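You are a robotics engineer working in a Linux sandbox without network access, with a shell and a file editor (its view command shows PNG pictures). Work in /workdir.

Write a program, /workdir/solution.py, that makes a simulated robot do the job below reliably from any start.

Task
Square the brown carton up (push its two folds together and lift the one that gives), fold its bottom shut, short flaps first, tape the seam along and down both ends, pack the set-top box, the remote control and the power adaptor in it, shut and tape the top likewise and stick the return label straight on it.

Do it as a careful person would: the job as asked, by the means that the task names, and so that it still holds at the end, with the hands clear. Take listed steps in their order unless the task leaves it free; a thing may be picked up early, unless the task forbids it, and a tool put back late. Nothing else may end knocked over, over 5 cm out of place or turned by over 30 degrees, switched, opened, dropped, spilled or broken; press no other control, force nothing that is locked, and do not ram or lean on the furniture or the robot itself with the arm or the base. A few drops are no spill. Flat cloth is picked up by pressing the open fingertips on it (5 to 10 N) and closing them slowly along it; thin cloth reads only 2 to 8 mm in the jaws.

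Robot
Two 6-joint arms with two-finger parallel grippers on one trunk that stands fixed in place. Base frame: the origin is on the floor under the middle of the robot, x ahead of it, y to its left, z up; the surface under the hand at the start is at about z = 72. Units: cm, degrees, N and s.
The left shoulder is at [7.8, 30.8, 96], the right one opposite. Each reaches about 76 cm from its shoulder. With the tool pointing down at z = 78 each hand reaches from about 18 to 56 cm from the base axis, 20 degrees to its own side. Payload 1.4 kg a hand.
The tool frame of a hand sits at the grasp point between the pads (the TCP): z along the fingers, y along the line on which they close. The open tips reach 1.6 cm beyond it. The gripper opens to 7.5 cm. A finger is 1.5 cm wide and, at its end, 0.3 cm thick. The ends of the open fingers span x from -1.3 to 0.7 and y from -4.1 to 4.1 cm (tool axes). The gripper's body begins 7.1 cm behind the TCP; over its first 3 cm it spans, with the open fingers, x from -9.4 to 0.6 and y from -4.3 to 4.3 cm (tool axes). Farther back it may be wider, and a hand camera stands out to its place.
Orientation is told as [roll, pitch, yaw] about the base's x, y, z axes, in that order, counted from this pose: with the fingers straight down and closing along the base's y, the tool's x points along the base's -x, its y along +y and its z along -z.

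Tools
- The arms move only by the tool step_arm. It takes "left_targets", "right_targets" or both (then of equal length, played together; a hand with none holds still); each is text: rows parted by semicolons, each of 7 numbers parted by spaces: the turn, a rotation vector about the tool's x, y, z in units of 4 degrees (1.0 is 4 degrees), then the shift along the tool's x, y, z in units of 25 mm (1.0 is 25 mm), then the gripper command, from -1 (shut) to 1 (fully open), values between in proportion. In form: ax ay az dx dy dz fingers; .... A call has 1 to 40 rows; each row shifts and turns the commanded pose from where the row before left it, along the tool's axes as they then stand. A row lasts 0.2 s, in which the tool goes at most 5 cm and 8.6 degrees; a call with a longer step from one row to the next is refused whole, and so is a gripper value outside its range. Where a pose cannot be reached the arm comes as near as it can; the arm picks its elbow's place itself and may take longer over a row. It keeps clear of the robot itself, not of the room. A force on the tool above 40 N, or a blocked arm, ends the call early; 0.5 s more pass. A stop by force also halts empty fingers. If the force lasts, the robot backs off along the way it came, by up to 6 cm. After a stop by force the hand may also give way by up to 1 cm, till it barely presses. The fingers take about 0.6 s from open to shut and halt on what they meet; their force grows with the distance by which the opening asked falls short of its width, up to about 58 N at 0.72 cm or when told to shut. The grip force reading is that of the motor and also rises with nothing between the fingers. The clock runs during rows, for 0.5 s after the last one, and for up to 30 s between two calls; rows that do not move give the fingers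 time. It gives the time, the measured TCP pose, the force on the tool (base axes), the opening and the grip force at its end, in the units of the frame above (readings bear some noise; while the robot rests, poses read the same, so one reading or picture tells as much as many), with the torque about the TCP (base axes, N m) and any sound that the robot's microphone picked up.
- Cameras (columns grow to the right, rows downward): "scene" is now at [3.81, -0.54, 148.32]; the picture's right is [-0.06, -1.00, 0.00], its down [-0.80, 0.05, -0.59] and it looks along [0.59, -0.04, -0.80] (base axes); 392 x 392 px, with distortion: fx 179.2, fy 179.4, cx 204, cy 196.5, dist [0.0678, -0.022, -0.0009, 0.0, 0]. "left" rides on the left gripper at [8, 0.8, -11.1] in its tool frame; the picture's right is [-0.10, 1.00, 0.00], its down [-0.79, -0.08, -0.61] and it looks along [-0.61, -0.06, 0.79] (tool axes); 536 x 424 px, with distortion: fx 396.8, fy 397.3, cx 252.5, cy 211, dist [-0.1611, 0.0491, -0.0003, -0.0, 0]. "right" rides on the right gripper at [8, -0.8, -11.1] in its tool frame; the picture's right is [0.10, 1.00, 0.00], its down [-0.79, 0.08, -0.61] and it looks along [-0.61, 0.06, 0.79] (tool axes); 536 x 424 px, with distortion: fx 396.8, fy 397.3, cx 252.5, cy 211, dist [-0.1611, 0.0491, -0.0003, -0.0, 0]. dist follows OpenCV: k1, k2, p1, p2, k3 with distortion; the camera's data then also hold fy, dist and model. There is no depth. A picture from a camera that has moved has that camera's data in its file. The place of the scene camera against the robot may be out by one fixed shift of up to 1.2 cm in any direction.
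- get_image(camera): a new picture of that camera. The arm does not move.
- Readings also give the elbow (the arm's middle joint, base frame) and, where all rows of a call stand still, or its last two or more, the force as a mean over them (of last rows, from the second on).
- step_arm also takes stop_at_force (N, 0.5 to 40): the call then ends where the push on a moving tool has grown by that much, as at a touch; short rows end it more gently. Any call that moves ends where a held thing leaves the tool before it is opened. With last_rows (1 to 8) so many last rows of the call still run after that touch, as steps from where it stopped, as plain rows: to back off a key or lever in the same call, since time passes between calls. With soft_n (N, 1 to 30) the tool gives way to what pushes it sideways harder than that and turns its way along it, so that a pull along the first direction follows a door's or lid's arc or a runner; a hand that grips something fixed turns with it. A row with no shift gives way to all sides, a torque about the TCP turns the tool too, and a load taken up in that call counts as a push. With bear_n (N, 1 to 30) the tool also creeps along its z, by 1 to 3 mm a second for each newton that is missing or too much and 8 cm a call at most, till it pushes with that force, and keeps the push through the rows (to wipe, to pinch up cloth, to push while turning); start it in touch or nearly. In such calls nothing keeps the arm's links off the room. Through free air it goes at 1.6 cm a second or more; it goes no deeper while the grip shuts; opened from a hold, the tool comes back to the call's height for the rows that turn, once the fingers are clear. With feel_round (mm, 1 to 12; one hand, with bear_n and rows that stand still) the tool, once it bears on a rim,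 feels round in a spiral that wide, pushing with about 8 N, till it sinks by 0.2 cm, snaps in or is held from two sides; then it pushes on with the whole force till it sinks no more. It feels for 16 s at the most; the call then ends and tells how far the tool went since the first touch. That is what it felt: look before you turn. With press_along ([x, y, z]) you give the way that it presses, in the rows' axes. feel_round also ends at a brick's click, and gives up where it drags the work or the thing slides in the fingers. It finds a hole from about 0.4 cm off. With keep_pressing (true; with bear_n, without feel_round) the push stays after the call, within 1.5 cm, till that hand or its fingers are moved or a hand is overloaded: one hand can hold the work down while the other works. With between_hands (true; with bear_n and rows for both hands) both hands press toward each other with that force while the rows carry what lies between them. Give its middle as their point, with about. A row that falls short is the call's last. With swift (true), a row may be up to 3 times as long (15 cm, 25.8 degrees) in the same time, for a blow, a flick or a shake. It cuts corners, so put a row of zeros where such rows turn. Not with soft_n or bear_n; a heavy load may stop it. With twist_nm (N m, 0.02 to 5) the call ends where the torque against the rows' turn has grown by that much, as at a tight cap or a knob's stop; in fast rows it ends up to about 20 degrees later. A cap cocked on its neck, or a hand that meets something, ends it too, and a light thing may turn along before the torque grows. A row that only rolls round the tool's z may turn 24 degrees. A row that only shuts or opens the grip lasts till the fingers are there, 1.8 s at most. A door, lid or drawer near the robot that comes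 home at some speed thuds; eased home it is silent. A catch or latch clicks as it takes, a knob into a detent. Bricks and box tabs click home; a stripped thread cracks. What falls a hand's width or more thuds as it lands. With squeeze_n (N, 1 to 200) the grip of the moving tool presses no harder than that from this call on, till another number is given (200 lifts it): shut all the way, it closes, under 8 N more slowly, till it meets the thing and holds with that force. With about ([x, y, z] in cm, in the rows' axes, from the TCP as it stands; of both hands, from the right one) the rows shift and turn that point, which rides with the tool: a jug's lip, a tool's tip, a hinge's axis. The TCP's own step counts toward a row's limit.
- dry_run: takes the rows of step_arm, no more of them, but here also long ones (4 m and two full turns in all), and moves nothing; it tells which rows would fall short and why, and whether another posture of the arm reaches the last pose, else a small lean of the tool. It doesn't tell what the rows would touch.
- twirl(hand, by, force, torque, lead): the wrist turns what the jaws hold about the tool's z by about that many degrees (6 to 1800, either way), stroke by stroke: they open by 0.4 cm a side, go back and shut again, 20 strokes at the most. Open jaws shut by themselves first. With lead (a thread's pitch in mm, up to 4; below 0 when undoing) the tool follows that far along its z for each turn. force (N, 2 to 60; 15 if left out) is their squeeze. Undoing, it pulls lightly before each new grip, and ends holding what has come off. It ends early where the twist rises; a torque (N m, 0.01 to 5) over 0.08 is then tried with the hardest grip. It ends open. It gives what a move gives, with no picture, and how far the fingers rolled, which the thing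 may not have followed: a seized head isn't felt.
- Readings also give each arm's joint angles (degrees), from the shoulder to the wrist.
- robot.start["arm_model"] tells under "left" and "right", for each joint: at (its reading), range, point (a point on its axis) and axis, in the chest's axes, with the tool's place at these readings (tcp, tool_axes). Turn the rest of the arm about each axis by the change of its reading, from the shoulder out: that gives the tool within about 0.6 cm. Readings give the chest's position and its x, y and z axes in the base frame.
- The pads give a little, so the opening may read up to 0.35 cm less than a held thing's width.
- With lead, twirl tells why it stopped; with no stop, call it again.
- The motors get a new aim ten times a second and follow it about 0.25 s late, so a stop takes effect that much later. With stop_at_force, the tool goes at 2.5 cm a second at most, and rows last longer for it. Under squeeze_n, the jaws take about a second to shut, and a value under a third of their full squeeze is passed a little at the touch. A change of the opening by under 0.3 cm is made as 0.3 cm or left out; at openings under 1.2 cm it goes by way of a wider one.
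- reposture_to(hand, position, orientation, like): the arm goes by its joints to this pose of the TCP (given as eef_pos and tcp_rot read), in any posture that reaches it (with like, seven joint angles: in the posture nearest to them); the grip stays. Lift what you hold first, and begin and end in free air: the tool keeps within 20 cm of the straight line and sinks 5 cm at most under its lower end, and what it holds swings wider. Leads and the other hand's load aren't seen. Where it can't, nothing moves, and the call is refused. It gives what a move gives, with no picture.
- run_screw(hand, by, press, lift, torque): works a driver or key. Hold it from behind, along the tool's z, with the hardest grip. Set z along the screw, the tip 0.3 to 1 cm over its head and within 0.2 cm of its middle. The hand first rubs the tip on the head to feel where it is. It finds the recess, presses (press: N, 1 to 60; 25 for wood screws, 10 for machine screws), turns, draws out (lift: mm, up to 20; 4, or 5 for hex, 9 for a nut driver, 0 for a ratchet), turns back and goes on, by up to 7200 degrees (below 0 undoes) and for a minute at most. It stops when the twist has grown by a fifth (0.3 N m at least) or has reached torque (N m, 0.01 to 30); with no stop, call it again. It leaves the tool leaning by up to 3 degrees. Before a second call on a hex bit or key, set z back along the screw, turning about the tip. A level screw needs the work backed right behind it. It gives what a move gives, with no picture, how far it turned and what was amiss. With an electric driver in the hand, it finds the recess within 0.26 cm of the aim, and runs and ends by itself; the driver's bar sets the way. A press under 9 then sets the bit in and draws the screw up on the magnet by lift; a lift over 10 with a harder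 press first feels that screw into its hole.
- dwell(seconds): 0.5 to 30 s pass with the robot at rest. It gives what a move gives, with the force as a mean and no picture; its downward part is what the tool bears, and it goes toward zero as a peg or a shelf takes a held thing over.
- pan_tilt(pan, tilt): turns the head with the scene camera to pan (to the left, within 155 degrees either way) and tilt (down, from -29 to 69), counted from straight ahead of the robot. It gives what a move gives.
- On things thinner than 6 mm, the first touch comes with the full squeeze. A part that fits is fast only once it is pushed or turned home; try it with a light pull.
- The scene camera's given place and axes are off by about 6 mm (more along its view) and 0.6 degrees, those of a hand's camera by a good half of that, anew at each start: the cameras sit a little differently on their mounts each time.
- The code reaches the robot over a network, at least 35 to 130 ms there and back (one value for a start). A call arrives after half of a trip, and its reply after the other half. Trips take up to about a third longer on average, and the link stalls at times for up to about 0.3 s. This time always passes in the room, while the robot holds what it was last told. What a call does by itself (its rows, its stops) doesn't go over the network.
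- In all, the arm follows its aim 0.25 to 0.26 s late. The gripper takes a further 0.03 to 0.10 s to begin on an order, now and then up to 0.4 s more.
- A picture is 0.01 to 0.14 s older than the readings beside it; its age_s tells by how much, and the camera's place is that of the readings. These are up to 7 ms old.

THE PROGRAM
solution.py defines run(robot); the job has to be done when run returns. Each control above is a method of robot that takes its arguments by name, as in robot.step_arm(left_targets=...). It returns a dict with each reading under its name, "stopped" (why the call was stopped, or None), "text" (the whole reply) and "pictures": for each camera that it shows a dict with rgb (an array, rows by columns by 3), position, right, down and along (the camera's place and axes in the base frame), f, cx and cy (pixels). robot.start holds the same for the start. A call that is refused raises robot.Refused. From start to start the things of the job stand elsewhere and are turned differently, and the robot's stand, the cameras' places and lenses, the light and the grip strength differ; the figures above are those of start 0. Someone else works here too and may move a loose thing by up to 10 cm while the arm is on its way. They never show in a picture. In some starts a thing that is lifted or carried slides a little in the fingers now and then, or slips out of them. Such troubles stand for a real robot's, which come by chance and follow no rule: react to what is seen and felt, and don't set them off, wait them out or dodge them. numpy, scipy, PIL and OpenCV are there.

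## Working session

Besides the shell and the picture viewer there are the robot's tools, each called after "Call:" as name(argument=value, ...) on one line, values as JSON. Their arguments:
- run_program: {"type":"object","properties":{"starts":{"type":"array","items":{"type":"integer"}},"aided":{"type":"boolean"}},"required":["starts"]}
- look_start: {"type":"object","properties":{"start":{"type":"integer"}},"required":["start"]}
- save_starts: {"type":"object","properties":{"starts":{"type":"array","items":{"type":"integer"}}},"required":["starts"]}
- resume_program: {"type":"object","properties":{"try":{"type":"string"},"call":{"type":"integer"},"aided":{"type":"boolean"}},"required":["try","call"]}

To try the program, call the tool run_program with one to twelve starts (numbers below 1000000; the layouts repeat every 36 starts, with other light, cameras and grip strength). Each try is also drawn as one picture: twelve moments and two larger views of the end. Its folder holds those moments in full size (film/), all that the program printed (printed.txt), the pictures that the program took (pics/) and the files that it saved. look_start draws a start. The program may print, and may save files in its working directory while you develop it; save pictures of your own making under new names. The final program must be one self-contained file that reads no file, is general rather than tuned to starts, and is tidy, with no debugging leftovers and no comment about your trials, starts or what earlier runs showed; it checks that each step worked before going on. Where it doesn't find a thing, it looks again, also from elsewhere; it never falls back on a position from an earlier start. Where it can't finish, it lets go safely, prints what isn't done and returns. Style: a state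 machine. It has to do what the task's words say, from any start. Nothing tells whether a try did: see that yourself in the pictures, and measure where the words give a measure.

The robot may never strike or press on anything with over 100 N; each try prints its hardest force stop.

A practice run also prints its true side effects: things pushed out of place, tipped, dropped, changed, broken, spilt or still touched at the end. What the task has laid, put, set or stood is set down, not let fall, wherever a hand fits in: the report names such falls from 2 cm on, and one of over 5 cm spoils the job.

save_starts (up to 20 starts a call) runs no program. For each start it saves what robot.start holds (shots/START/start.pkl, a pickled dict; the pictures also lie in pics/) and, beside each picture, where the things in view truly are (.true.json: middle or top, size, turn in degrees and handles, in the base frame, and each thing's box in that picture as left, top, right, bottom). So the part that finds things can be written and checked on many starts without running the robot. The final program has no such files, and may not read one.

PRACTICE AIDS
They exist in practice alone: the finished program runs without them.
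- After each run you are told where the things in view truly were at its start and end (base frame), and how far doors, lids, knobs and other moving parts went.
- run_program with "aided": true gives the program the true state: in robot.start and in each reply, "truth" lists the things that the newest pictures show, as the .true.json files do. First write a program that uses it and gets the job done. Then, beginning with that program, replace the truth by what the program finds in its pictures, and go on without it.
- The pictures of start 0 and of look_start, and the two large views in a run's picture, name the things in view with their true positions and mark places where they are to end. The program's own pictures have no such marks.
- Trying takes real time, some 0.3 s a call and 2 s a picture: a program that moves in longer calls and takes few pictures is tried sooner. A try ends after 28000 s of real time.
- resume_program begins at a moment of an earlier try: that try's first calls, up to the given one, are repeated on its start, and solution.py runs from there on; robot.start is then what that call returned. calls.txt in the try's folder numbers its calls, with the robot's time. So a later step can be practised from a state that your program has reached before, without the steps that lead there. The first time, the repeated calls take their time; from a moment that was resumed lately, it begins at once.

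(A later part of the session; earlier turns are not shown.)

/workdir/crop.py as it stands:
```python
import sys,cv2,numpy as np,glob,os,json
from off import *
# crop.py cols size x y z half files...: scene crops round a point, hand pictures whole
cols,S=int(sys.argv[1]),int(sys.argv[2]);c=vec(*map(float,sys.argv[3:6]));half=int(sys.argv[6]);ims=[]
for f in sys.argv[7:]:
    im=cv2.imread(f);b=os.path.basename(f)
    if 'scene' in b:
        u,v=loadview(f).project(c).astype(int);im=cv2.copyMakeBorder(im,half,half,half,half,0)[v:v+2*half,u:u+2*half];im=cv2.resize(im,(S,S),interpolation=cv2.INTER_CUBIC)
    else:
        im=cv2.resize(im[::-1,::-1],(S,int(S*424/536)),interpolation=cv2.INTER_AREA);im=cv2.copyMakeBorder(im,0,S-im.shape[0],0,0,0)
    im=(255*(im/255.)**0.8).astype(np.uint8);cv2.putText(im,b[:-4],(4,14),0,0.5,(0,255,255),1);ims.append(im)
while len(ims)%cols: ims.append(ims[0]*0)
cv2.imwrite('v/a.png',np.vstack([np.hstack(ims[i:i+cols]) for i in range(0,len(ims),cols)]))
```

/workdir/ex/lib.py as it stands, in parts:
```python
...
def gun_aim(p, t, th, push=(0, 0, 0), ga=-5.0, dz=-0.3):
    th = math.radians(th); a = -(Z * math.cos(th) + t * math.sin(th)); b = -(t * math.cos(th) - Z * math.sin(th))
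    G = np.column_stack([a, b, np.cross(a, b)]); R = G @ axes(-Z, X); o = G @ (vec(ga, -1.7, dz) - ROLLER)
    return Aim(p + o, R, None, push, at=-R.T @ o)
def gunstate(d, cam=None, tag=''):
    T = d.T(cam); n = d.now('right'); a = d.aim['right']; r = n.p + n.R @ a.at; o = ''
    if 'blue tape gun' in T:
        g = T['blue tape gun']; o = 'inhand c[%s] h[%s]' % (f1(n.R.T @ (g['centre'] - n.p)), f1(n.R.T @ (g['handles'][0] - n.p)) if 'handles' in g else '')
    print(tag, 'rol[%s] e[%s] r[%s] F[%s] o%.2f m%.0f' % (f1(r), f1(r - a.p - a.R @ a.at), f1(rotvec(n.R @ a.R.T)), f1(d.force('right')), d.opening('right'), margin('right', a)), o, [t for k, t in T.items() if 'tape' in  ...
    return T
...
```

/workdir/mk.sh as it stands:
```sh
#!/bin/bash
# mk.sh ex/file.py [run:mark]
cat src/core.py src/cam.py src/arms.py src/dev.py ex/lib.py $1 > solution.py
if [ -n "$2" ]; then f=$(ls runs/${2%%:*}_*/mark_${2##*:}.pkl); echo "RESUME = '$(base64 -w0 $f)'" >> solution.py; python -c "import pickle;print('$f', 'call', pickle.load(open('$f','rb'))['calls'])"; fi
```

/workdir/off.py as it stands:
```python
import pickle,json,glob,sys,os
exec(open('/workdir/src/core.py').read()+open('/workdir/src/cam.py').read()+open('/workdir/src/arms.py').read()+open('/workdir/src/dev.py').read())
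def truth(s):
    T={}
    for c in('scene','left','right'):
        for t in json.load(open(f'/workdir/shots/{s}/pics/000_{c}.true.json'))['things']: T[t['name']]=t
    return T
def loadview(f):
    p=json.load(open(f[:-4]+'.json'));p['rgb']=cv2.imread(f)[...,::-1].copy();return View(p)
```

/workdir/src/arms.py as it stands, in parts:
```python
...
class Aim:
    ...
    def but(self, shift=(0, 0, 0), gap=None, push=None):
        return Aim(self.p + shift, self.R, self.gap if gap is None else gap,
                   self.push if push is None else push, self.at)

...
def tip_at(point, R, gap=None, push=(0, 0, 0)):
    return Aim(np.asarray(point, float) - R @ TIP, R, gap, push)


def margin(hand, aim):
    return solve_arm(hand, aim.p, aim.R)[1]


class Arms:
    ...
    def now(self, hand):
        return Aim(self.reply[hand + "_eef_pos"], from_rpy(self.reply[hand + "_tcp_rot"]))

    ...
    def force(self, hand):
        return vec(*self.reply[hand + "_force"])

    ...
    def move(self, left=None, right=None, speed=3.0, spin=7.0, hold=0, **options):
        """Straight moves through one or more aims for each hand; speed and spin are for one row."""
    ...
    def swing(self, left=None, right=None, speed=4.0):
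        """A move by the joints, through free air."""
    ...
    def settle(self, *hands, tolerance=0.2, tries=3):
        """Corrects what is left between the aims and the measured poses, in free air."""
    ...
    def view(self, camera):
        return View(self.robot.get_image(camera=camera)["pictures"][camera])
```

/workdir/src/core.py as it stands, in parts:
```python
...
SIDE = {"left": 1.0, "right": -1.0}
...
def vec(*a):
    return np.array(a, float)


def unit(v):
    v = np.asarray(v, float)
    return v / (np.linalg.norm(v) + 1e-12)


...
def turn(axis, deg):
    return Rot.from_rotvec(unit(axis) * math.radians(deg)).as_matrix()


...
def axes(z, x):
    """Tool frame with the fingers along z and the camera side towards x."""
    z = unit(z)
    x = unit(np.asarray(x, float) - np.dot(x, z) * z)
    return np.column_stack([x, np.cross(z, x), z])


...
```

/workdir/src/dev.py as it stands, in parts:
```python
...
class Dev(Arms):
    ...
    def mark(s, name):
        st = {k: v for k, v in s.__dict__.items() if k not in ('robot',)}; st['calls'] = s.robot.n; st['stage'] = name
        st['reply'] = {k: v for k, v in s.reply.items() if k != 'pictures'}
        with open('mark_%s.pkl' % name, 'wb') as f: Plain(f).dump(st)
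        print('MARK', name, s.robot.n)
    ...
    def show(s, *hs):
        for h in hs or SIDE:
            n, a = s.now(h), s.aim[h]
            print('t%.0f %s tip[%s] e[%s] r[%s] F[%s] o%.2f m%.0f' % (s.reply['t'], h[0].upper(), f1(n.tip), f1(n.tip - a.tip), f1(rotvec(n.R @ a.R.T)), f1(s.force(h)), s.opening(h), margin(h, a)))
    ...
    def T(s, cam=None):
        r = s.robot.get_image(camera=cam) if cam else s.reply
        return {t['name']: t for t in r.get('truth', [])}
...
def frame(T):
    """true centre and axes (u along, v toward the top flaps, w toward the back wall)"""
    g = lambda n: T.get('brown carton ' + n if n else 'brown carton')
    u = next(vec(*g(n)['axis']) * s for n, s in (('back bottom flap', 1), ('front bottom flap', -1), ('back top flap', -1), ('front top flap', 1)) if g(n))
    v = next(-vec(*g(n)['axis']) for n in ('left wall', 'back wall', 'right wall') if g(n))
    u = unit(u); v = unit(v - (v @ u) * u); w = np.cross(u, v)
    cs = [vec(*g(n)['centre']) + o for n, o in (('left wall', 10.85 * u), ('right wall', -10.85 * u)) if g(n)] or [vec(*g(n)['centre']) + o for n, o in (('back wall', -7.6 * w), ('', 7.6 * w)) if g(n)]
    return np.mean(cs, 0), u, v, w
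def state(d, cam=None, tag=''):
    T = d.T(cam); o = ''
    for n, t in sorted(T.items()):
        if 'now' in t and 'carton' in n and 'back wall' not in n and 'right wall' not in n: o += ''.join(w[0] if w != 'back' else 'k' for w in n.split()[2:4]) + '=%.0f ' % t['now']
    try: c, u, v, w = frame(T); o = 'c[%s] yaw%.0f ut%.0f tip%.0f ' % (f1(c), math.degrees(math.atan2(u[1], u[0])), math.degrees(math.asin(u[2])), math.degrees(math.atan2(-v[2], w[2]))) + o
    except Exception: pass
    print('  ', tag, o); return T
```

View /workdir/v/a.png

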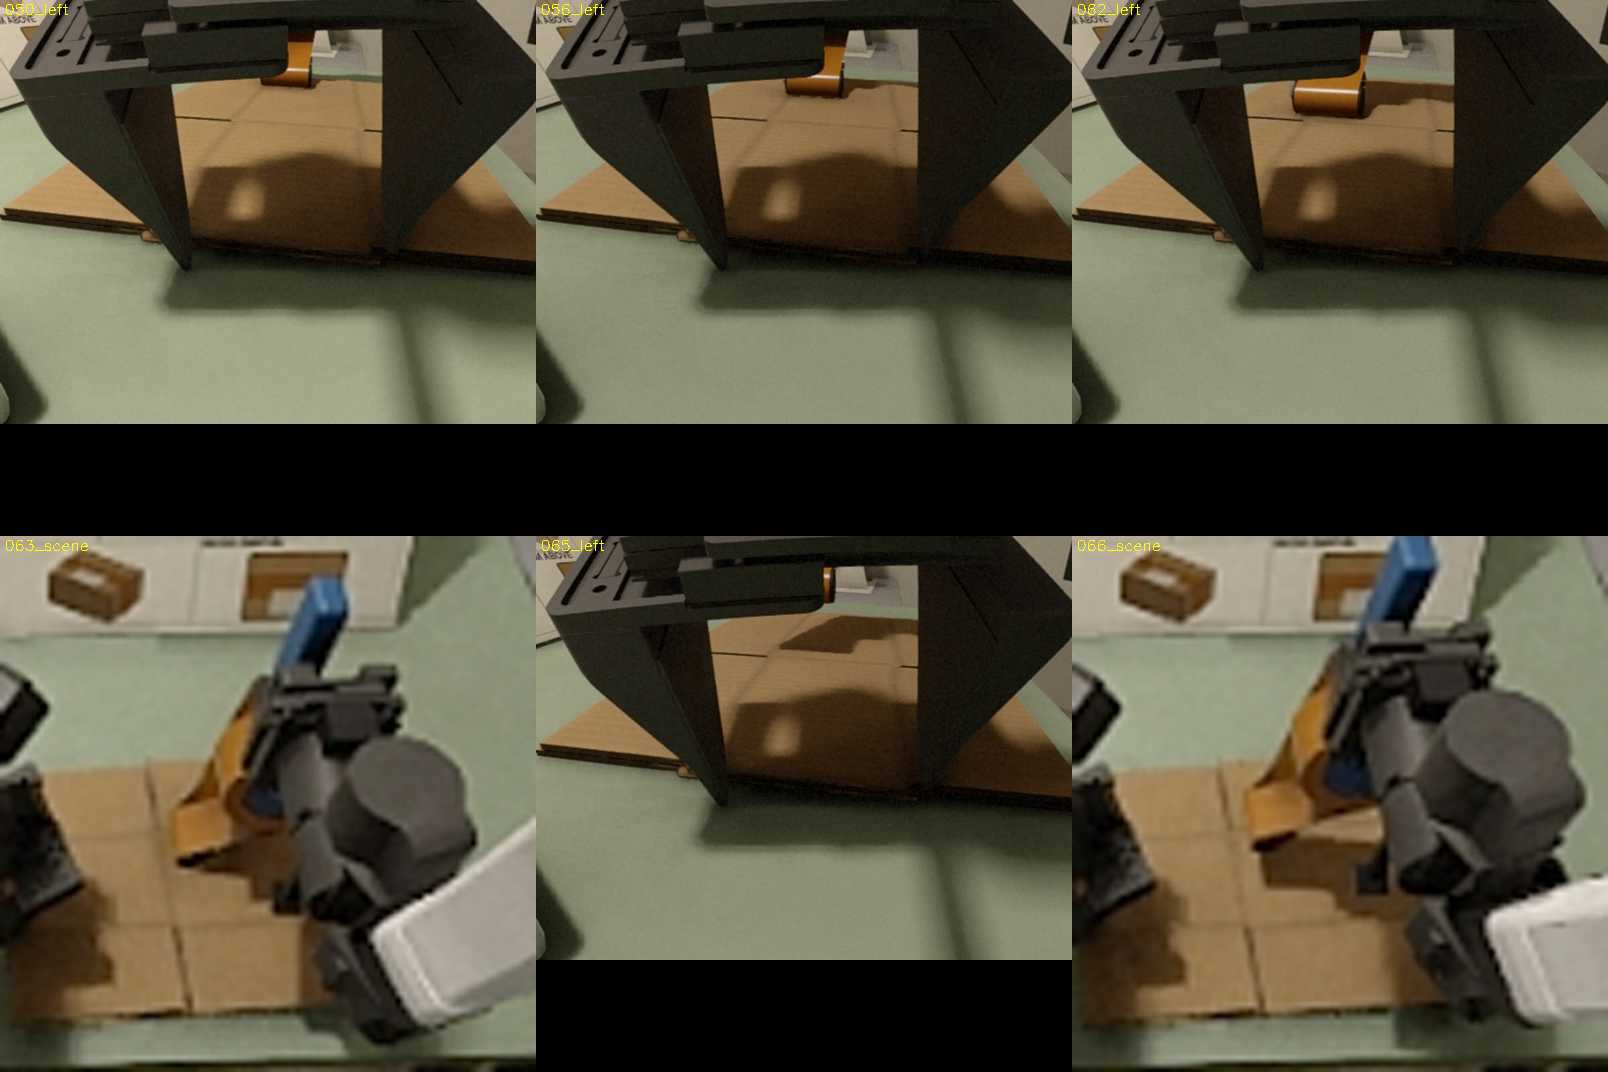

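```bash
cd /workdir; python - <<'EOF'
from off import *
exec(open('ex/lib.py').read())
for th in (-55,-45,-30,30,50): print(th,[round(margin('right',gun_aim(vec(50,-33,74.5),turn(Z,ps)@X,th))) for ps in range(30,181,15)])
EOF
cat > ex/g3.py <<'EOF'
def run(robot):
    d = Dev(robot)
    p = vec(51, -35, 74.5); t = turn(Z, 100) @ X
    d.move(right=[d.aim['right'].but(4 * Z, push=(0, 0, 0)), gun_aim(p + 4 * Z, t, -30)]); gunstate(d)
    for th in (-30, -45, -55):
        d.move(right=gun_aim(p + 1 * Z, t, th), speed=1); d.move(right=gun_aim(p, t, th, push=-9 * Z), speed=1); d.robot.dwell(seconds=2); gunstate(d, 'left', th)
        for s in (2, 7):
            d.move(right=gun_aim(p + s * t, t, th, push=-9 * Z), speed=0.7); gunstate(d, None, s)
        d.move(right=gun_aim(p + s * t + 4 * Z, t, th), speed=0.7); gunstate(d, 'left'); d.view('scene')
EOF
./mk.sh ex/g3.py 027:tack
```

```text
-55 [-59, -54, -37, -20, -4, 10, 22, 11, -6, -118, -136]
-45 [-43, -42, -30, -15, -2, 10, 22, 12, 1, -102, -121]
-30 [-16, -19, -15, -7, 2, 11, 21, 13, 1, -76, -94]
30 [8, 22, 15, 9, 4, 1, 1, 3, 4, -40, -50]
50 [7, 19, 16, 6, -4, -14, -22, -24, -18, -22, -32]
runs/027_start14/mark_tack.pkl call 41
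```

Call:
resume_program(try="027_start14", call=41, aided=true)

```text
start 14: the program ran to its end; ended at 90 s after 28 calls; force stops 0; side effects: rt carton left bottom is still touched; rt gun is still touched; picture: runs/028_start14/film.png
truly, at the start (base frame, cm): brown carton middle [41.0, -13.4, 72.2], turned -88.0 degrees; set-top box middle [30.5, 11.8, 73.4], turned 117.0 degrees; brown carton inside top [36.8, -13.5, 79.8], turned -88.0 degrees; remote control middle [44.9, 20.1, 73.0], turned 17.0 degrees; power adaptor middle [47.5, 6.9, 73.5], turned 150.0 degrees; return label middle [62.3, 10.9, 79.5], turned -73.0 degrees; brown carton front bottom flap middle [32.3, -13.7, 72.2], turned to 0.0 degrees (shut 90.0, open 0.0); brown carton left bottom flap middle [32.6, -10.2, 72.8], turned to 0.0 degrees (shut 90.0, open 0.0); brown carton left wall middle [40.8, -9.9, 72.8], turned to 2.0 degrees (shut 90.0, open 0.0); brown carton back bottom flap middle [32.9, -28.7, 73.1], turned to 0.0 degrees (shut 90.0, open 0.0); brown carton back wall middle [41.6, -28.4, 73.1], turned to 178.0 degrees (shut 90.0, open 0.0); brown carton front top flap middle [49.6, -13.0, 72.2], turned to 0.0 degrees (shut 90.0, open 0.0); brown carton left top flap middle [49.1, -9.5, 72.8], turned to 0.0 degrees (shut 90.0, open 0.0); brown carton back top flap middle [50.2, -28.0, 73.1], turned to 0.0 degrees (shut 90.0, open 0.0); blue tape gun middle [51.7, -46.1, 74.9], turned -2.0 degrees; label feeder middle [65.4, 11.8, 75.7], turned -73.0 degrees
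truly, at the end (base frame, cm): brown carton middle [41.0, -13.4, 72.2], turned -88.0 degrees; set-top box middle [30.5, 11.8, 73.4], turned 117.0 degrees; brown carton inside top [36.8, -13.6, 79.8], turned -88.0 degrees; remote control middle [44.9, 20.1, 73.0], turned 17.0 degrees; power adaptor middle [47.5, 6.9, 73.5], turned 150.0 degrees; return label middle [62.3, 10.9, 79.5], turned -73.0 degrees; blue tape gun middle [51.9, -42.8, 82.0], turned 105.0 degrees; brown carton left wall middle [40.9, -9.9, 72.8], turned to 2.0 degrees (shut 90.0, open 0.0); brown carton left bottom flap middle [32.6, -10.2, 72.8], turned to 0.3 degrees (shut 90.0, open 0.0); brown carton left top flap middle [49.1, -9.6, 72.8], turned to 0.0 degrees (shut 90.0, open 0.0); brown carton front bottom flap middle [32.4, -13.7, 72.2], turned to 0.0 degrees (shut 90.0, open 0.0); brown carton front top flap middle [49.6, -13.1, 72.2], turned to 0.0 degrees (shut 90.0, open 0.0); brown carton back top flap middle [50.2, -28.1, 73.1], turned to 0.5 degrees (shut 90.0, open 0.0); brown carton back wall middle [41.6, -28.4, 73.1], turned to 178.0 degrees (shut 90.0, open 0.0); brown carton back bottom flap middle [32.9, -28.7, 73.1], turned to 0.0 degrees (shut 90.0, open 0.0); label feeder middle [65.4, 11.8, 75.7], turned -73.0 degrees
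truly, parts that move: brown carton front bottom flap turns from 90 (shut) to 0 (open) degrees: 0 at the start, 0 to 0 on the way, 0 at the end; brown carton left bottom flap turns from 90 (shut) to 0 (open) degrees: 0 at the start, 0 to 0.3 on the way, 0.3 at the end; brown carton left wall turns from 90 (shut) to 0 (open) degrees: 2 at the start, 2 to 2 on the way, 2 at the end; brown carton back bottom flap turns from 90 (shut) to 0 (open) degrees: 0 at the start, 0 to 0 on the way, 0 at the end; brown carton back wall turns from 90 (shut) to 0 (open) degrees: 178 at the start, 178 to 178 on the way, 178 at the end; brown carton front top flap turns from 90 (shut) to 0 (open) degrees: 0 at the start, 0 to 0.1 on the way, 0 at the end; brown carton left top flap turns from 90 (shut) to 0 (open) degrees: 0 at the start, 0 to 0 on the way, 0 at the end; brown carton back top flap turns from 90 (shut) to 0 (open) degrees: 0 at the start, 0 to 0.6 on the way, 0.5 at the end
 rol[50.8 -35.1 78.5] e[-0.2 -0.1 -0.0] r[0.2 0.3 -0.3] F[-3.9 3.1 -4.6] o2.18 m19 inhand c[5.2 -1.5 -0.3] h[-4.3 -0.4 -0.2] []
-30 rol[50.2 -35.2 73.6] e[-0.8 -0.2 -0.9] r[0.1 1.9 -0.1] F[-1.5 2.3 5.5] o2.18 m11 inhand c[5.0 -1.4 -0.3] h[-4.5 -0.2 -0.2] []
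2 rol[50.1 -33.2 73.6] e[-0.5 -0.2 -0.9] r[0.1 1.4 -0.3] F[1.9 -3.8 0.0] o2.18 m9 inhand c[4.9 -1.4 -0.4] h[-4.5 -0.3 -0.2] []
7 rol[49.4 -28.3 73.6] e[-0.4 -0.2 -0.9] r[0.0 1.4 -0.7] F[2.1 -1.6 0.5] o2.18 m4 inhand c[4.9 -1.6 -0.4] h[-4.6 -0.3 -0.3] []
 rol[49.5 -27.9 78.1] e[-0.3 0.2 -0.4] r[1.1 1.3 -0.6] F[-0.1 -1.3 -3.3] o2.18 m13 inhand c[5.1 -1.7 -0.5] h[-4.3 -0.5 -0.4] []
-45 rol[50.8 -35.7 73.3] e[-0.2 -0.7 -1.2] r[-2.8 -0.2 0.3] F[-3.4 2.0 7.9] o2.18 m10 inhand c[5.1 -1.3 -0.2] h[-4.5 -0.2 -0.1] []
2 rol[51.1 -34.2 73.4] e[0.4 -1.2 -1.1] r[-2.6 -0.6 -1.0] F[4.7 -2.7 -2.2] o2.18 m7 inhand c[5.0 -1.5 -0.3] h[-4.5 -0.4 -0.2] []
7 rol[51.2 -30.7 73.5] e[1.4 -2.6 -1.0] r[-5.0 -2.3 -2.7] F[1.3 -4.2 -1.7] o2.18 m1 inhand c[4.9 -1.6 -0.4] h[-4.6 -0.5 -0.2] []
 rol[49.8 -28.1 78.3] e[0.0 -0.0 -0.2] r[0.7 1.0 -0.7] F[1.9 -0.7 -8.2] o2.18 m8 inhand c[4.9 -1.7 -0.3] h[-4.5 -0.6 -0.3] []
-55 rol[50.8 -35.0 75.2] e[-0.2 0.0 0.7] r[-2.1 -2.4 2.3] F[-3.7 4.7 11.3] o2.18 m9 inhand c[5.0 -1.1 -0.1] h[-4.4 -0.1 0.2] []
2 rol[51.4 -34.4 74.5] e[0.7 -1.4 -0.0] r[-5.7 -4.3 0.8] F[-0.6 -3.2 4.6] o2.18 m6 inhand c[4.9 -1.3 -0.5] h[-4.6 -0.3 -0.0] []
7 rol[53.2 -32.4 73.7] e[3.4 -4.3 -0.8] r[-9.6 -5.2 -4.8] F[2.6 -4.8 3.6] o2.18 m-1 inhand c[4.6 -1.5 -0.7] h[-4.8 -0.3 0.1] []
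 rol[50.1 -28.1 78.2] e[0.3 0.0 -0.3] r[1.0 0.8 -1.4] F[2.0 -1.1 -8.8] o2.18 m4 inhand c[4.7 -1.7 -0.8] h[-4.6 -0.5 0.1] []
```

```bash
cd /workdir; python crop.py 3 400 50 -32 76 45 $(ls runs/028_start14/pics/*.png | tail -9)
```

```text
(no output)
```

View /workdir/v/a.png

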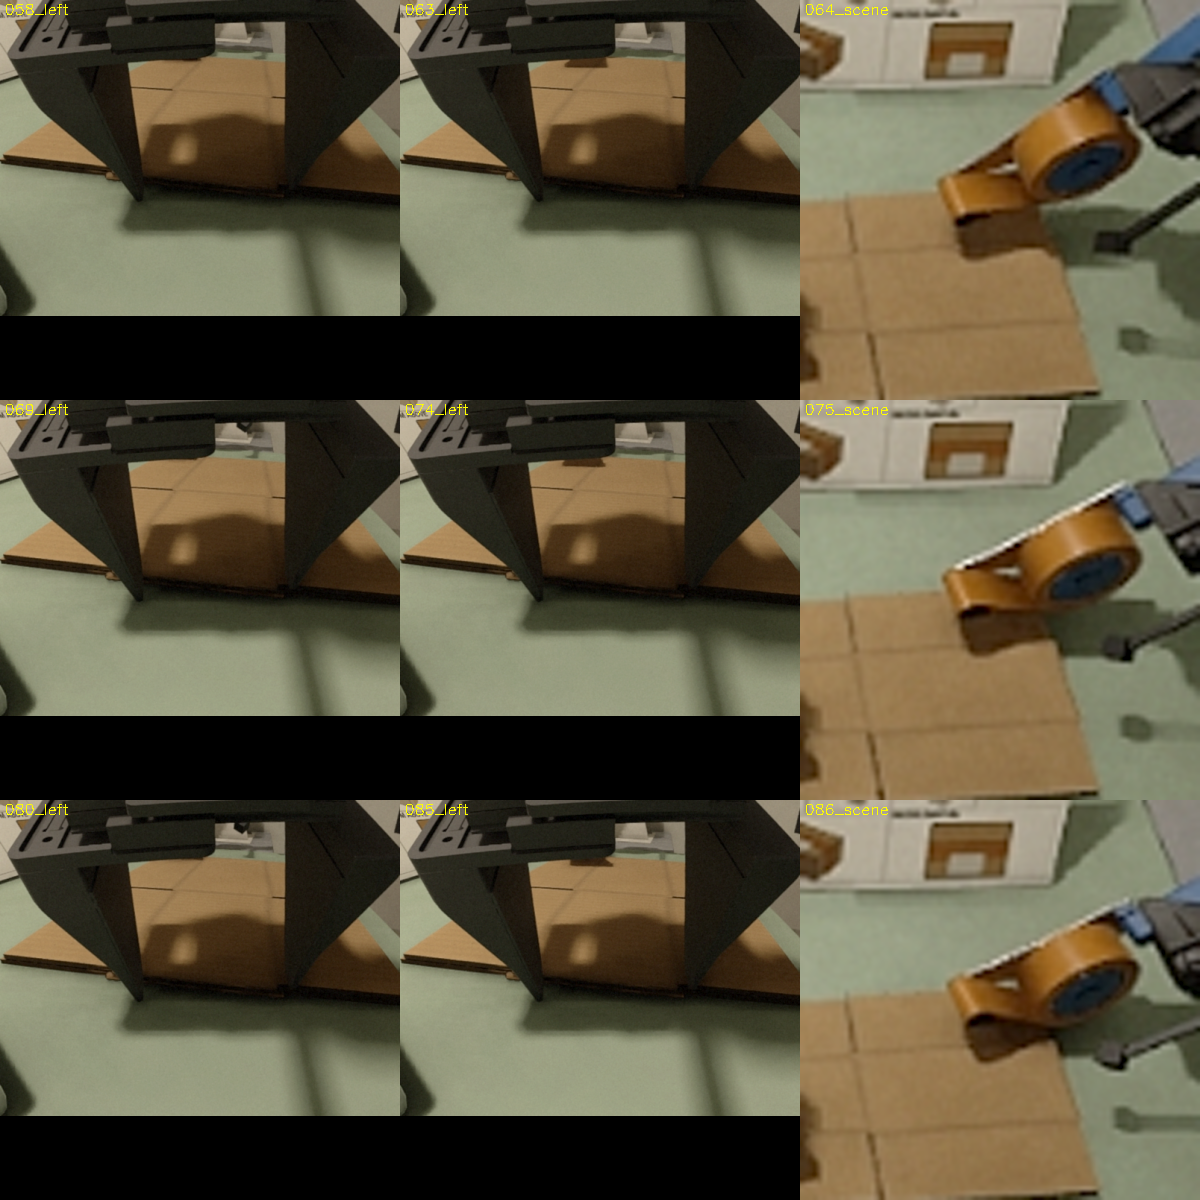

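```bash
cd /workdir; cat lay.py | head -30; python lay.py; python -c "
import cv2;print(cv2.imread('v/a.png').shape)"
```

```text
from off import *
ims=[]
for s in range(36):
    v=View(pickle.load(open(f'shots/{s}/start.pkl','rb'))['pictures']['scene']);T=truth(s)
    st=0.4;im=v.plane(vec(100,45,72),-Y,-X,(125,85),st)[...,::-1].copy()
    im=np.clip(im*1.4,0,255).astype(np.uint8)
    def box(c,sz,yaw,col):
        u=vec(math.cos(math.radians(yaw)),math.sin(math.radians(yaw)));w=vec(-u[1],u[0])
        P=[np.array(c[:2])+a*u*sz[0]/2+b*w*sz[1]/2 for a,b in((1,1),(1,-1),(-1,-1),(-1,1))]
        cv2.polylines(im,[np.array([[(45-p[1])/st,(100-p[0])/st] for p in P]).astype(np.int32)],True,col,1)
    t=T['brown carton inside'];y=math.radians(t['yaw']);u=vec(math.cos(y),math.sin(y));w=vec(-u[1],u[0])
    box(np.array(t['top'][:2])+4.2*w+7.5*u,(37,24.8),t['yaw'],(0,255,255))
    for n in('set-top box','remote control','power adaptor','return label','blue tape gun'):
        if n in T: box(T[n]['centre'],T[n]['size'],T[n]['yaw'],(255,0,255))
    cv2.putText(im,str(s),(3,14),0,.5,(0,255,255),2);ims.append(im)
cv2.imwrite('v/a.png',np.vstack([np.hstack(ims[i:i+6]) for i in range(0,36,6)]))
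(1272, 1872, 3)
```

View /workdir/v/a.png

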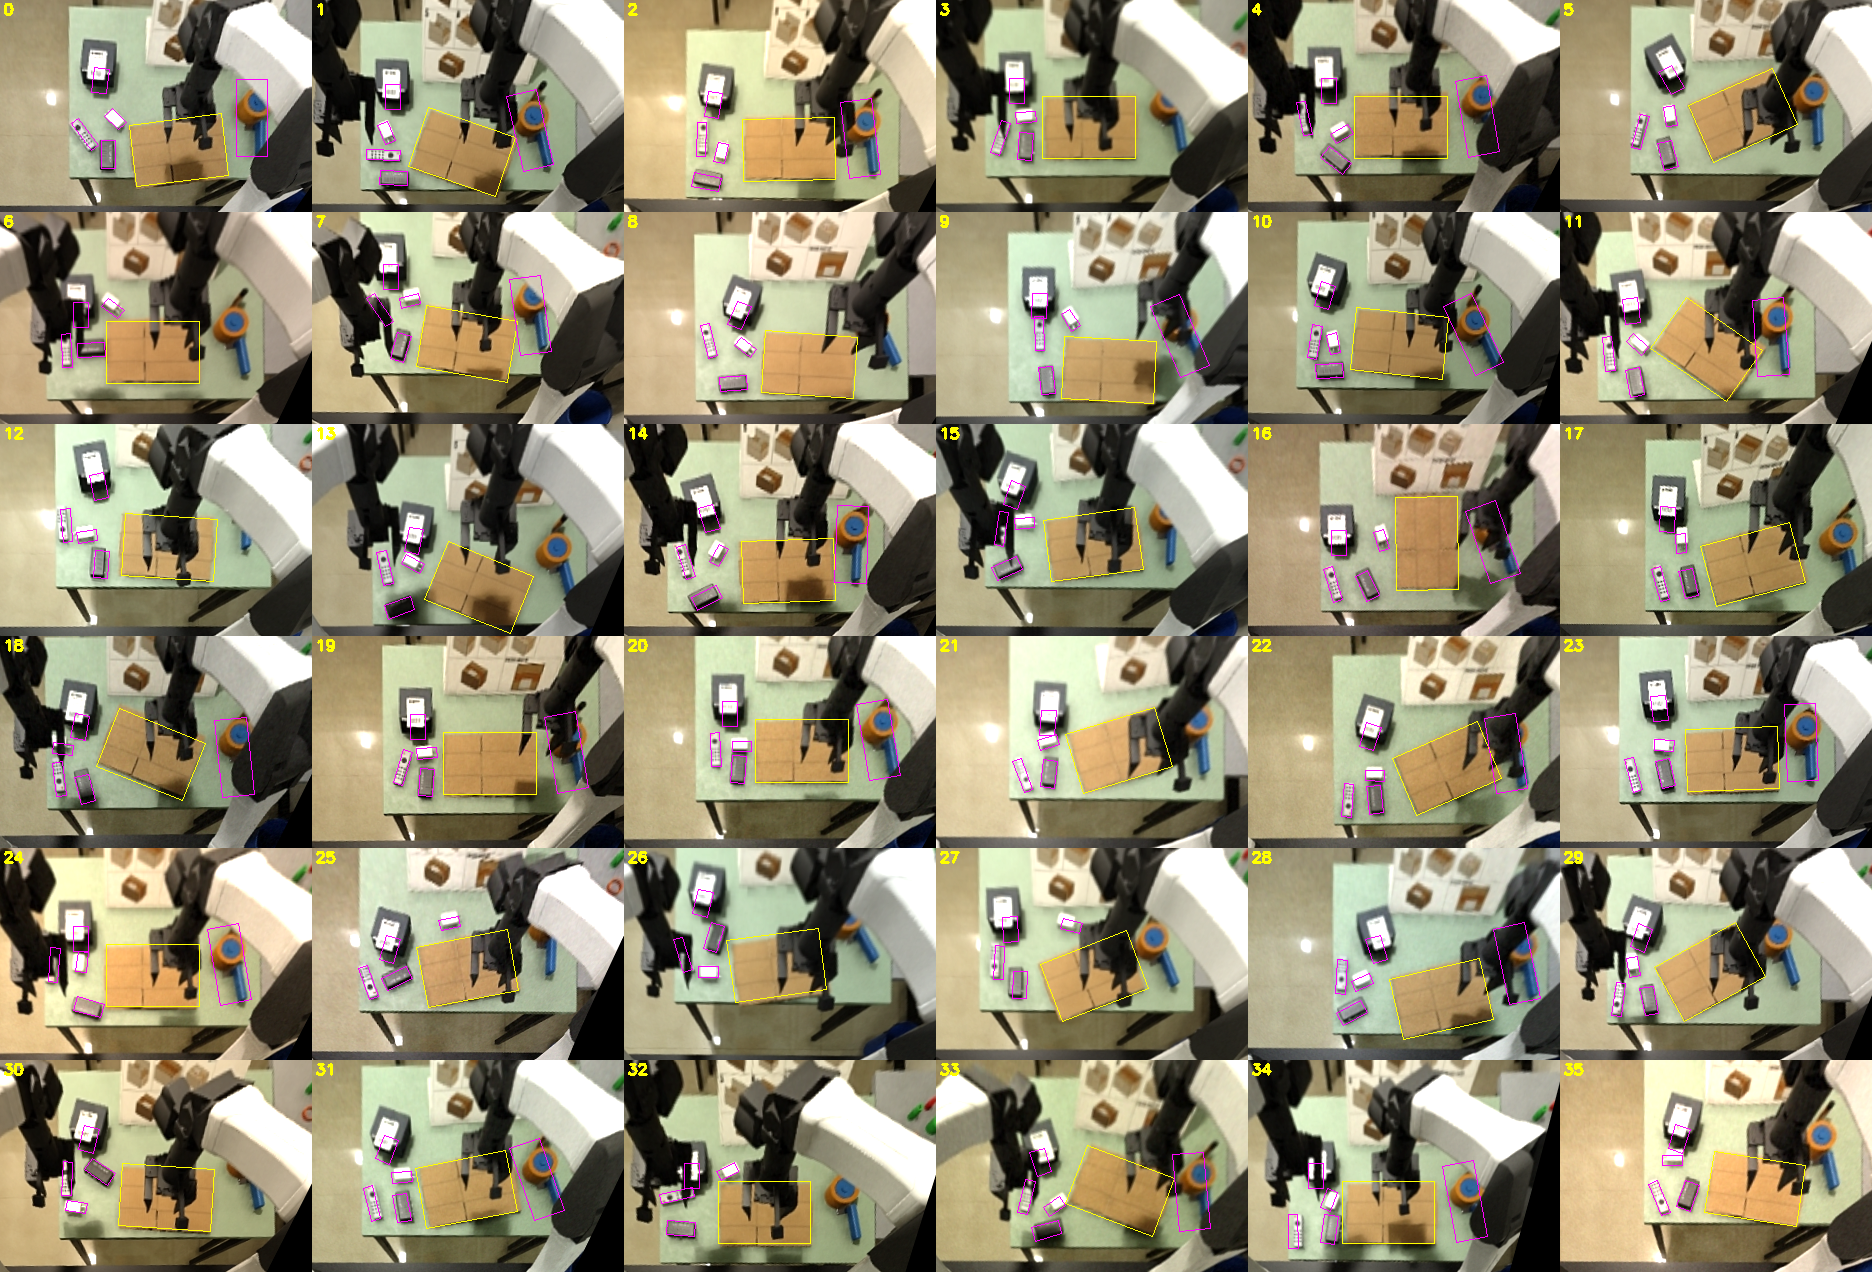

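```bash
cd /workdir; cat >> ex/lib.py <<'EOF'
def pose(d, cam='scene'):
    c, u, v, w = frame(d.T(cam)); t = unit(u * (1, 1, 0)); t = t if t[1] > 0 else -t
    return c, t, np.cross(t, Z)
def lean(out, tau, back, rho):
    """fingers down, the hand leaning towards 'out' by tau and towards 'back' by rho"""
    return unit(-Z - math.tan(math.radians(tau)) * out - math.tan(math.radians(rho)) * back)
def endhands(c, t, half, F=0, z=None):
    n = np.cross(t, Z); p = vec(c[0], c[1], z)
    return [tip_at(p + half * t, axes(lean(t, 45, -n, 10), t), 0, push=-F * t), tip_at(p - half * t, axes(lean(-t, 35, -n, 15), -n), 0, push=F * t)]
def carry(d, to, psi, z=85):
    c, t, n = pose(d); t2 = turn(Z, psi) @ X; p0 = math.degrees(math.atan2(t[1], t[0]))
    d.swing(*[h.but(12 * Z) for h in endhands(c, t, 17, z=z)]); d.move(*endhands(c, t, 14, z=z)); d.settle('left', 'right')
    d.move(*endhands(c, t, 11.2, 4, z), speed=0.7, hold=2); state(d); d.show()
    way = [endhands(c + s * (vec(*to, 0) - c), turn(Z, p0 + s * (psi - p0)) @ X, 11.2, 4, z) for s in (0.25, 0.5, 0.75, 1)]
    d.move(*map(list, zip(*way)), speed=1.5, spin=4); state(d); d.show()
    d.move(*endhands(to, t2, 11.2, 0, z), speed=1); d.move(*endhands(to, t2, 15, 0, z), speed=1)
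    d.move(*[h.but(15 * Z) for h in endhands(to, t2, 17, z=z)])
def longhands(c, t, a, r=6.0, off=0.5, F=0, rim=4.8):
    n = np.cross(t, Z); top = c + rim * Z; o = []; a = math.radians(a)
    for out, R in ((n, axes(lean(n, 33, t, 25), t)), (-n, axes(lean(-n, 50, -t, 10), -n))):
        e = math.cos(a) * Z - math.sin(a) * out; m = math.cos(a) * out + math.sin(a) * Z
        o.append(tip_at(top + 7.6 * out + r * e + off * m, R, 0, push=-F * m))
    return o
def longflaps(d, hold=20):
    c, t, n = pose(d); top = c + 4.8 * Z
    def tell(a):
        o = ''
        for h, out in (('left', n), ('right', -n)):
            p = d.now(h).tip - top; x = 7.6 - p @ out; b = math.atan2(x, p[2]); m = math.cos(b) * out + math.sin(b) * Z
            o += ' r%.1f a%.0f F%.1f m%.0f' % (math.hypot(x, p[2]), math.degrees(b), d.force(h) @ m, margin(h, d.aim[h]))
        state(d, tag=str(a) + o)
    h = longhands(c, t, 0, off=3)
    d.move([h[0].but(14 * t + 6 * Z), h[0].but(5 * Z), h[0]], [h[1].but(-14 * t + 6 * Z), h[1].but(5 * Z), h[1]]); d.settle('left', 'right'); state(d, 'scene')
    for a, F in ((0, 0), (5, 3), (12, 5), (25, 6), (45, 6), (70, 6), (90, 7), (100, 8)):
        d.move(*longhands(c, t, a, F=F), speed=1); tell(a)
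    d.view('left'); d.view('right'); d.view('scene'); d.mark('held')
    d.robot.dwell(seconds=hold); tell(100)
    d.move(*[[h.but(0 * Z), h.but(4 * Z), h.but(10 * Z)] for h in longhands(c, t, 90)], speed=1); state(d, 'scene')
EOF
cat > ex/e9.py <<'EOF'
def run(robot):
    d = Dev(robot)
    carry(d, (44, -15), 120); d.mark('station')
    longflaps(d); d.mark('long')
EOF
./mk.sh ex/e9.py 024:short; python - <<'EOF'
from off import *
exec(open('ex/lib.py').read())
for c in ((44,-15),(50,-20),(52,-28),(42,-25)):
  for psi in (90,105,120,135):
    t=turn(Z,psi)@X; cc=vec(*c,84.4)
    print(c,psi,[[round(margin(h,a)) for h,a in zip(SIDE,x)] for x in (endhands(cc,t,14,z=85),longhands(cc,t,0,off=3),longhands(cc,t,90))])
EOF
```

```text
runs/024_start14/mark_short.pkl call 57
(44, -15) 90 [[55, 42], [-142, 34], [-90, 38]]
(44, -15) 105 [[57, 22], [-112, 31], [-66, 37]]
(44, -15) 120 [[51, -13], [-78, 35], [-41, 40]]
(44, -15) 135 [[53, -33], [-40, 45], [-15, 47]]
(50, -20) 90 [[46, 27], [-187, 38], [-136, 46]]
(50, -20) 105 [[69, -8], [-156, 38], [-112, 48]]
(50, -20) 120 [[72, -42], [-121, 46], [-86, 53]]
(50, -20) 135 [[74, -72], [-83, 43], [-60, 49]]
(52, -28) 90 [[11, 2], [-223, 39], [-174, 49]]
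(52, -28) 105 [[37, -36], [-190, 45], [-149, 53]]
(52, -28) 120 [[47, -68], [-153, 46], [-122, 53]]
(52, -28) 135 [[40, -95], [-115, 35], [-97, 43]]
(42, -25) 90 [[63, 27], [-166, 26], [-118, 28]]
(42, -25) 105 [[72, 8], [-133, 29], [-93, 31]]
(42, -25) 120 [[69, -20], [-96, 39], [-66, 37]]
(42, -25) 135 [[66, -33], [-58, 33], [-41, 44]]
```

Call:
resume_program(try="024_start14", call=57, aided=true)

```text
start 14: the program ran to its end; ended at 152 s after 28 calls; force stops 0; side effects: none; picture: runs/029_start14/film.png
truly, at the start (base frame, cm): brown carton middle [41.0, -13.4, 72.2], turned -88.0 degrees; set-top box middle [30.5, 11.8, 73.4], turned 117.0 degrees; brown carton inside top [36.8, -13.5, 79.8], turned -88.0 degrees; remote control middle [44.9, 20.1, 73.0], turned 17.0 degrees; power adaptor middle [47.5, 6.9, 73.5], turned 150.0 degrees; return label middle [62.3, 10.9, 79.5], turned -73.0 degrees; brown carton front bottom flap middle [32.3, -13.7, 72.2], turned to 0.0 degrees (shut 90.0, open 0.0); brown carton left bottom flap middle [32.6, -10.2, 72.8], turned to 0.0 degrees (shut 90.0, open 0.0); brown carton left wall middle [40.8, -9.9, 72.8], turned to 2.0 degrees (shut 90.0, open 0.0); brown carton back bottom flap middle [32.9, -28.7, 73.1], turned to 0.0 degrees (shut 90.0, open 0.0); brown carton back wall middle [41.6, -28.4, 73.1], turned to 178.0 degrees (shut 90.0, open 0.0); brown carton front top flap middle [49.6, -13.0, 72.2], turned to 0.0 degrees (shut 90.0, open 0.0); brown carton left top flap middle [49.1, -9.5, 72.8], turned to 0.0 degrees (shut 90.0, open 0.0); brown carton back top flap middle [50.2, -28.0, 73.1], turned to 0.0 degrees (shut 90.0, open 0.0); blue tape gun middle [51.7,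 -46.1, 74.9], turned -2.0 degrees; label feeder middle [65.4, 11.8, 75.7], turned -73.0 degrees
truly, at the end (base frame, cm): brown carton middle [45.7, -28.2, 84.4], turned -26.0 degrees; set-top box middle [30.5, 11.8, 73.4], turned 117.0 degrees; power adaptor middle [47.5, 6.9, 73.5], turned 150.0 degrees; return label middle [62.3, 10.9, 79.5], turned -73.0 degrees; brown carton left bottom flap middle [42.7, -18.3, 88.9], turned to 89.3 degrees (shut 90.0, open 0.0); brown carton left wall middle [39.4, -16.5, 84.4], turned to 87.4 degrees (shut 90.0, open 0.0); brown carton back bottom flap middle [52.9, -15.0, 93.0], turned to 5.6 degrees (shut 90.0, open 0.0); brown carton front bottom flap middle [47.1, -25.4, 91.5], turned to 53.6 degrees (shut 90.0, open 0.0); brown carton back wall middle [53.1, -14.7, 84.4], turned to 92.6 degrees (shut 90.0, open 0.0); brown carton left top flap middle [39.4, -16.5, 76.2], turned to 1.1 degrees (shut 90.0, open 0.0); brown carton right bottom flap middle [56.1, -24.6, 89.0], turned to 88.0 degrees (shut 90.0, open 0.0); brown carton back top flap middle [53.1, -14.7, 75.8], turned to -0.5 degrees (shut 90.0, open 0.0); brown carton right top flap middle [59.4, -26.4, 76.2], turned to 0.0 degrees (shut 90.0, open 0.0); label feeder middle [65.4, 11.8, 75.7], turned -73.0 degrees; blue tape gun middle [51.7, -46.1, 74.9], turned -2.0 degrees; carton leaflet middle [79.7, -23.5, 85.3], turned -90.0 degrees
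truly, parts that move: brown carton front bottom flap turns from 90 (shut) to 0 (open) degrees: 0 at the start, 0 to 90.8 on the way, 53.6 at the end; brown carton left bottom flap turns from 90 (shut) to 0 (open) degrees: 0 at the start, 0 to 111.9 on the way, 89.3 at the end; brown carton left wall turns from 90 (shut) to 0 (open) degrees: 2 at the start, 2 to 88.3 on the way, 87.4 at the end; brown carton back bottom flap turns from 90 (shut) to 0 (open) degrees: 0 at the start, 0 to 18.9 on the way, 5.6 at the end; brown carton back wall turns from 90 (shut) to 0 (open) degrees: 178 at the start, 91.7 to 178 on the way, 92.6 at the end; brown carton front top flap turns from 90 (shut) to 0 (open) degrees: 0 at the start, 0 to 5.7 on the way, 1.9 at the end; brown carton left top flap turns from 90 (shut) to 0 (open) degrees: 0 at the start, 0 to 1.2 on the way, 1.1 at the end; brown carton back top flap turns from 90 (shut) to 0 (open) degrees: 0 at the start, -3.6 to 0 on the way, -0.5 at the end
    c[48.1 -14.2 84.4] yaw-87 ut0 tip90 kb=0 fb=1 ft=1 lb=87 lt=1 lw=87 rb=86 rt=0 
t107 L tip[47.8 -3.6 85.2] e[0.3 -0.2 0.2] r[-1.0 -0.7 0.0] F[-4.5 6.7 -0.3] o0.00 m57
t107 R tip[48.2 -25.6 85.0] e[-0.2 0.2 0.0] r[1.3 0.6 0.1] F[5.2 -7.2 -0.6] o0.00 m39
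    c[45.0 -14.4 84.4] yaw-65 ut0 tip90 kb=0 fb=1 ft=1 lb=87 lt=1 lw=88 rb=86 rt=0 
t109 L tip[38.8 -5.3 85.2] e[0.4 0.0 0.2] r[-0.1 -0.7 0.2] F[2.8 -0.4 -0.2] o0.00 m58
t109 R tip[49.4 -24.6 85.0] e[-0.2 0.1 -0.0] r[-0.1 0.1 0.1] F[-11.6 -0.9 -0.4] o0.00 m4
MARK station 65
    c[44.4 -16.6 84.4] yaw-63 ut0 tip90 kb=1 kt=-0 fb=1 ft=1 lb=87 lt=1 lw=87 rb=86 
   0 r5.3 a113 F0.1 m-83 r5.5 a-10 F3.8 m38 c[47.7 -17.5 84.4] yaw-45 ut0 tip90 kb=1 kt=-0 fb=2 ft=1 lb=87 lt=1 lw=88 rb=86 
   5 r6.2 a107 F-1.1 m-81 r6.0 a2 F6.5 m39 c[49.6 -17.2 84.4] yaw-35 ut0 tip90 kb=6 kt=-0 fb=6 ft=1 lb=87 lt=1 lw=88 rb=86 
   12 r6.6 a105 F-2.0 m-79 r6.1 a11 F7.6 m40 c[50.2 -17.1 84.4] yaw-31 ut0 tip90 kb=8 kt=-0 fb=12 ft=1 lb=87 lt=1 lw=88 rb=86 
   25 r6.9 a105 F-1.2 m-74 r6.2 a22 F10.4 m41 c[50.9 -17.2 84.4] yaw-29 ut0 tip90 kb=11 kt=-0 fb=20 ft=1 lb=87 lt=1 lw=88 rb=86 
   45 r7.8 a108 F0.7 m-66 r5.8 a39 F8.6 m43 c[51.1 -17.5 84.4] yaw-28 ut0 tip90 kb=16 kt=-1 fb=42 ft=2 lb=88 lt=1 lw=88 rb=86 
   70 r8.9 a115 F3.3 m-57 r4.9 a71 F9.6 m43 c[51.0 -18.2 84.4] yaw-28 ut0 tip90 kb=19 kt=-4 fb=83 ft=6 lb=90 lt=1 lw=88 rb=89 
   90 r11.9 a131 F-0.4 m-51 r5.5 a91 F8.3 m41 c[49.5 -21.1 84.4] yaw-27 ut0 tip90 kb=6 kt=-1 fb=90 ft=3 lb=107 lt=1 lw=88 rb=90 
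   100 r13.4 a136 F3.0 m-50 r5.9 a95 F13.7 m40 c[49.6 -21.0 84.4] yaw-27 ut0 tip90 kb=6 kt=-1 fb=91 ft=2 lb=111 lt=1 lw=88 rb=94 
MARK held 82
   100 r13.4 a136 F3.0 m-50 r5.9 a95 F13.7 m40 c[49.6 -21.0 84.4] yaw-27 ut0 tip90 kb=6 kt=-1 fb=91 ft=2 lb=111 lt=1 lw=88 rb=94 
    c[49.5 -21.4 84.4] yaw-26 ut0 tip90 kb=6 kt=-0 fb=54 lb=89 lt=1 lw=87 rb=88 rt=0 
MARK long 85
```

```bash
cd /workdir; python - <<'EOF'
s=open('ex/lib.py').read()
i=s.index('def lean(out'); j=s.index('def carry(')
s=s[:i]+'''def stylus(hand, points, out, tau, least=8):
    """fingers down, leaning towards 'out' by tau and towards the shoulder as far as the reach asks"""
    back = unit((vec(6, 30 * SIDE[hand], 0) - points[0]) * (1, 1, 0)); best = None
    for rho in range(0, 70, 4):
        z = unit(-Z - math.tan(math.radians(tau)) * out - math.tan(math.radians(rho)) * back)
        R = axes(z, back); m = min(margin(hand, tip_at(p, R)) for p in points)
        if best is None or m > best[0]: best = (m, R, rho)
        if m >= least: break
    return best[1]
def endhands(c, t, half, F=0, z=None):
    p = vec(c[0], c[1], z)
    return [tip_at(p + half * o, stylus(h, [p + 11 * o, p + 17 * o + 10 * Z], o, 38), 0, push=-F * o) for h, o in (('left', t), ('right', -t))]
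'''+s[j:]
s=s.replace("""    for out, R in ((n, axes(lean(n, 33, t, 25), t)), (-n, axes(lean(-n, 50, -t, 10), -n))):
""","""    for h, out, tau in (('left', -n, 48), ('right', n, 25)):
        R = stylus(h, [top + 10 * out + 8 * Z, top + 1.5 * out], out, tau)
""").replace("for h, out in (('left', n), ('right', -n)):","for h, out in (('left', -n), ('right', n)):")
s=s.replace("d.move([h[0].but(14 * t + 6 * Z), h[0].but(5 * Z), h[0]], [h[1].but(-14 * t + 6 * Z), h[1].but(5 * Z), h[1]])","d.move([d.aim['left'].but(-10 * n), h[0].but(-3 * n + 4 * Z), h[0]], [d.aim['right'].but(10 * n), h[1].but(4 * Z), h[1]])")
open('ex/lib.py','w').write(s)
from off import *
exec(s)
for c in ((44,-15),(50,-20),(52,-28),(42,-25)):
  for psi in (30,45,60,75,90,105):
    t=turn(Z,psi)@X; cc=vec(*c,84.4); n=np.cross(t,Z)
    L=longhands(cc,t,0,off=3); E=endhands(cc,t,14,z=85)
    print(c,psi,[[round(margin(h,a)) for h,a in zip(SIDE,x)] for x in (E,L,longhands(cc,t,90))],'lean out: end',[round(math.degrees(math.atan2(-a.R[:,2]@o,-a.R[2,2]))) for a,o in zip(E,(t,-t))],'long',[round(math.degrees(math.atan2(-a.R[:,2]@o,-a.R[2,2]))) for a,o in zip(L,(-n,n))])
EOF
```

```text
(44, -15) 30 [[37, 21], [71, 18], [59, 41]] lean out: end [10, 38] long [48, 17]
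(44, -15) 45 [[41, 32], [69, 13], [61, 39]] lean out: end [33, 38] long [48, 9]
(44, -15) 60 [[35, 50], [64, 21], [51, 47]] lean out: end [42, 38] long [48, -4]
(44, -15) 75 [[35, 40], [48, 20], [32, 50]] lean out: end [42, 38] long [48, -15]
(44, -15) 90 [[47, 36], [20, 26], [18, 55]] lean out: end [38, 39] long [50, -24]
(44, -15) 105 [[64, 35], [12, 22], [24, 54]] lean out: end [38, 35] long [51, -26]
(50, -20) 30 [[15, 34], [50, 16], [14, 46]] lean out: end [-4, 38] long [48, 10]
(50, -20) 45 [[29, 50], [55, 21], [17, 55]] lean out: end [30, 38] long [48, -5]
(50, -20) 60 [[29, 48], [41, 19], [9, 58]] lean out: end [45, 38] long [48, -18]
(50, -20) 75 [[23, 37], [35, 24], [12, 64]] lean out: end [46, 39] long [53, -29]
(50, -20) 90 [[26, 40], [24, 17], [13, 61]] lean out: end [43, 38] long [56, -32]
(50, -20) 105 [[41, 44], [18, 16], [20, 61]] lean out: end [38, 30] long [56, -33]
(52, -28) 30 [[-23, 46], [53, 22], [10, 56]] lean out: end [4, 38] long [64, -3]
(52, -28) 45 [[1, 52], [54, 19], [10, 59]] lean out: end [35, 38] long [64, -16]
(52, -28) 60 [[19, 32], [47, 22], [9, 64]] lean out: end [51, 38] long [65, -28]
(52, -28) 75 [[19, 40], [38, 14], [9, 61]] lean out: end [53, 39] long [66, -31]
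(52, -28) 90 [[19, 41], [29, 11], [11, 60]] lean out: end [49, 33] long [65, -33]
(52, -28) 105 [[25, 43], [14, 13], [10, 60]] lean out: end [44, 20] long [61, -32]
(42, -25) 30 [[32, 24], [60, 13], [22, 36]] lean out: end [14, 38] long [48, 12]
(42, -25) 45 [[29, 41], [54, 20], [19, 43]] lean out: end [40, 38] long [48, 0]
(42, -25) 60 [[27, 41], [37, 23], [10, 45]] lean out: end [46, 38] long [49, -9]
(42, -25) 75 [[27, 38], [27, 17], [11, 41]] lean out: end [45, 39] long [54, -13]
(42, -25) 90 [[30, 38], [15, 14], [13, 39]] lean out: end [38, 35] long [55, -14]
(42, -25) 105 [[61, 37], [14, 14], [23, 39]] lean out: end [38, 28] long [53, -14]
```

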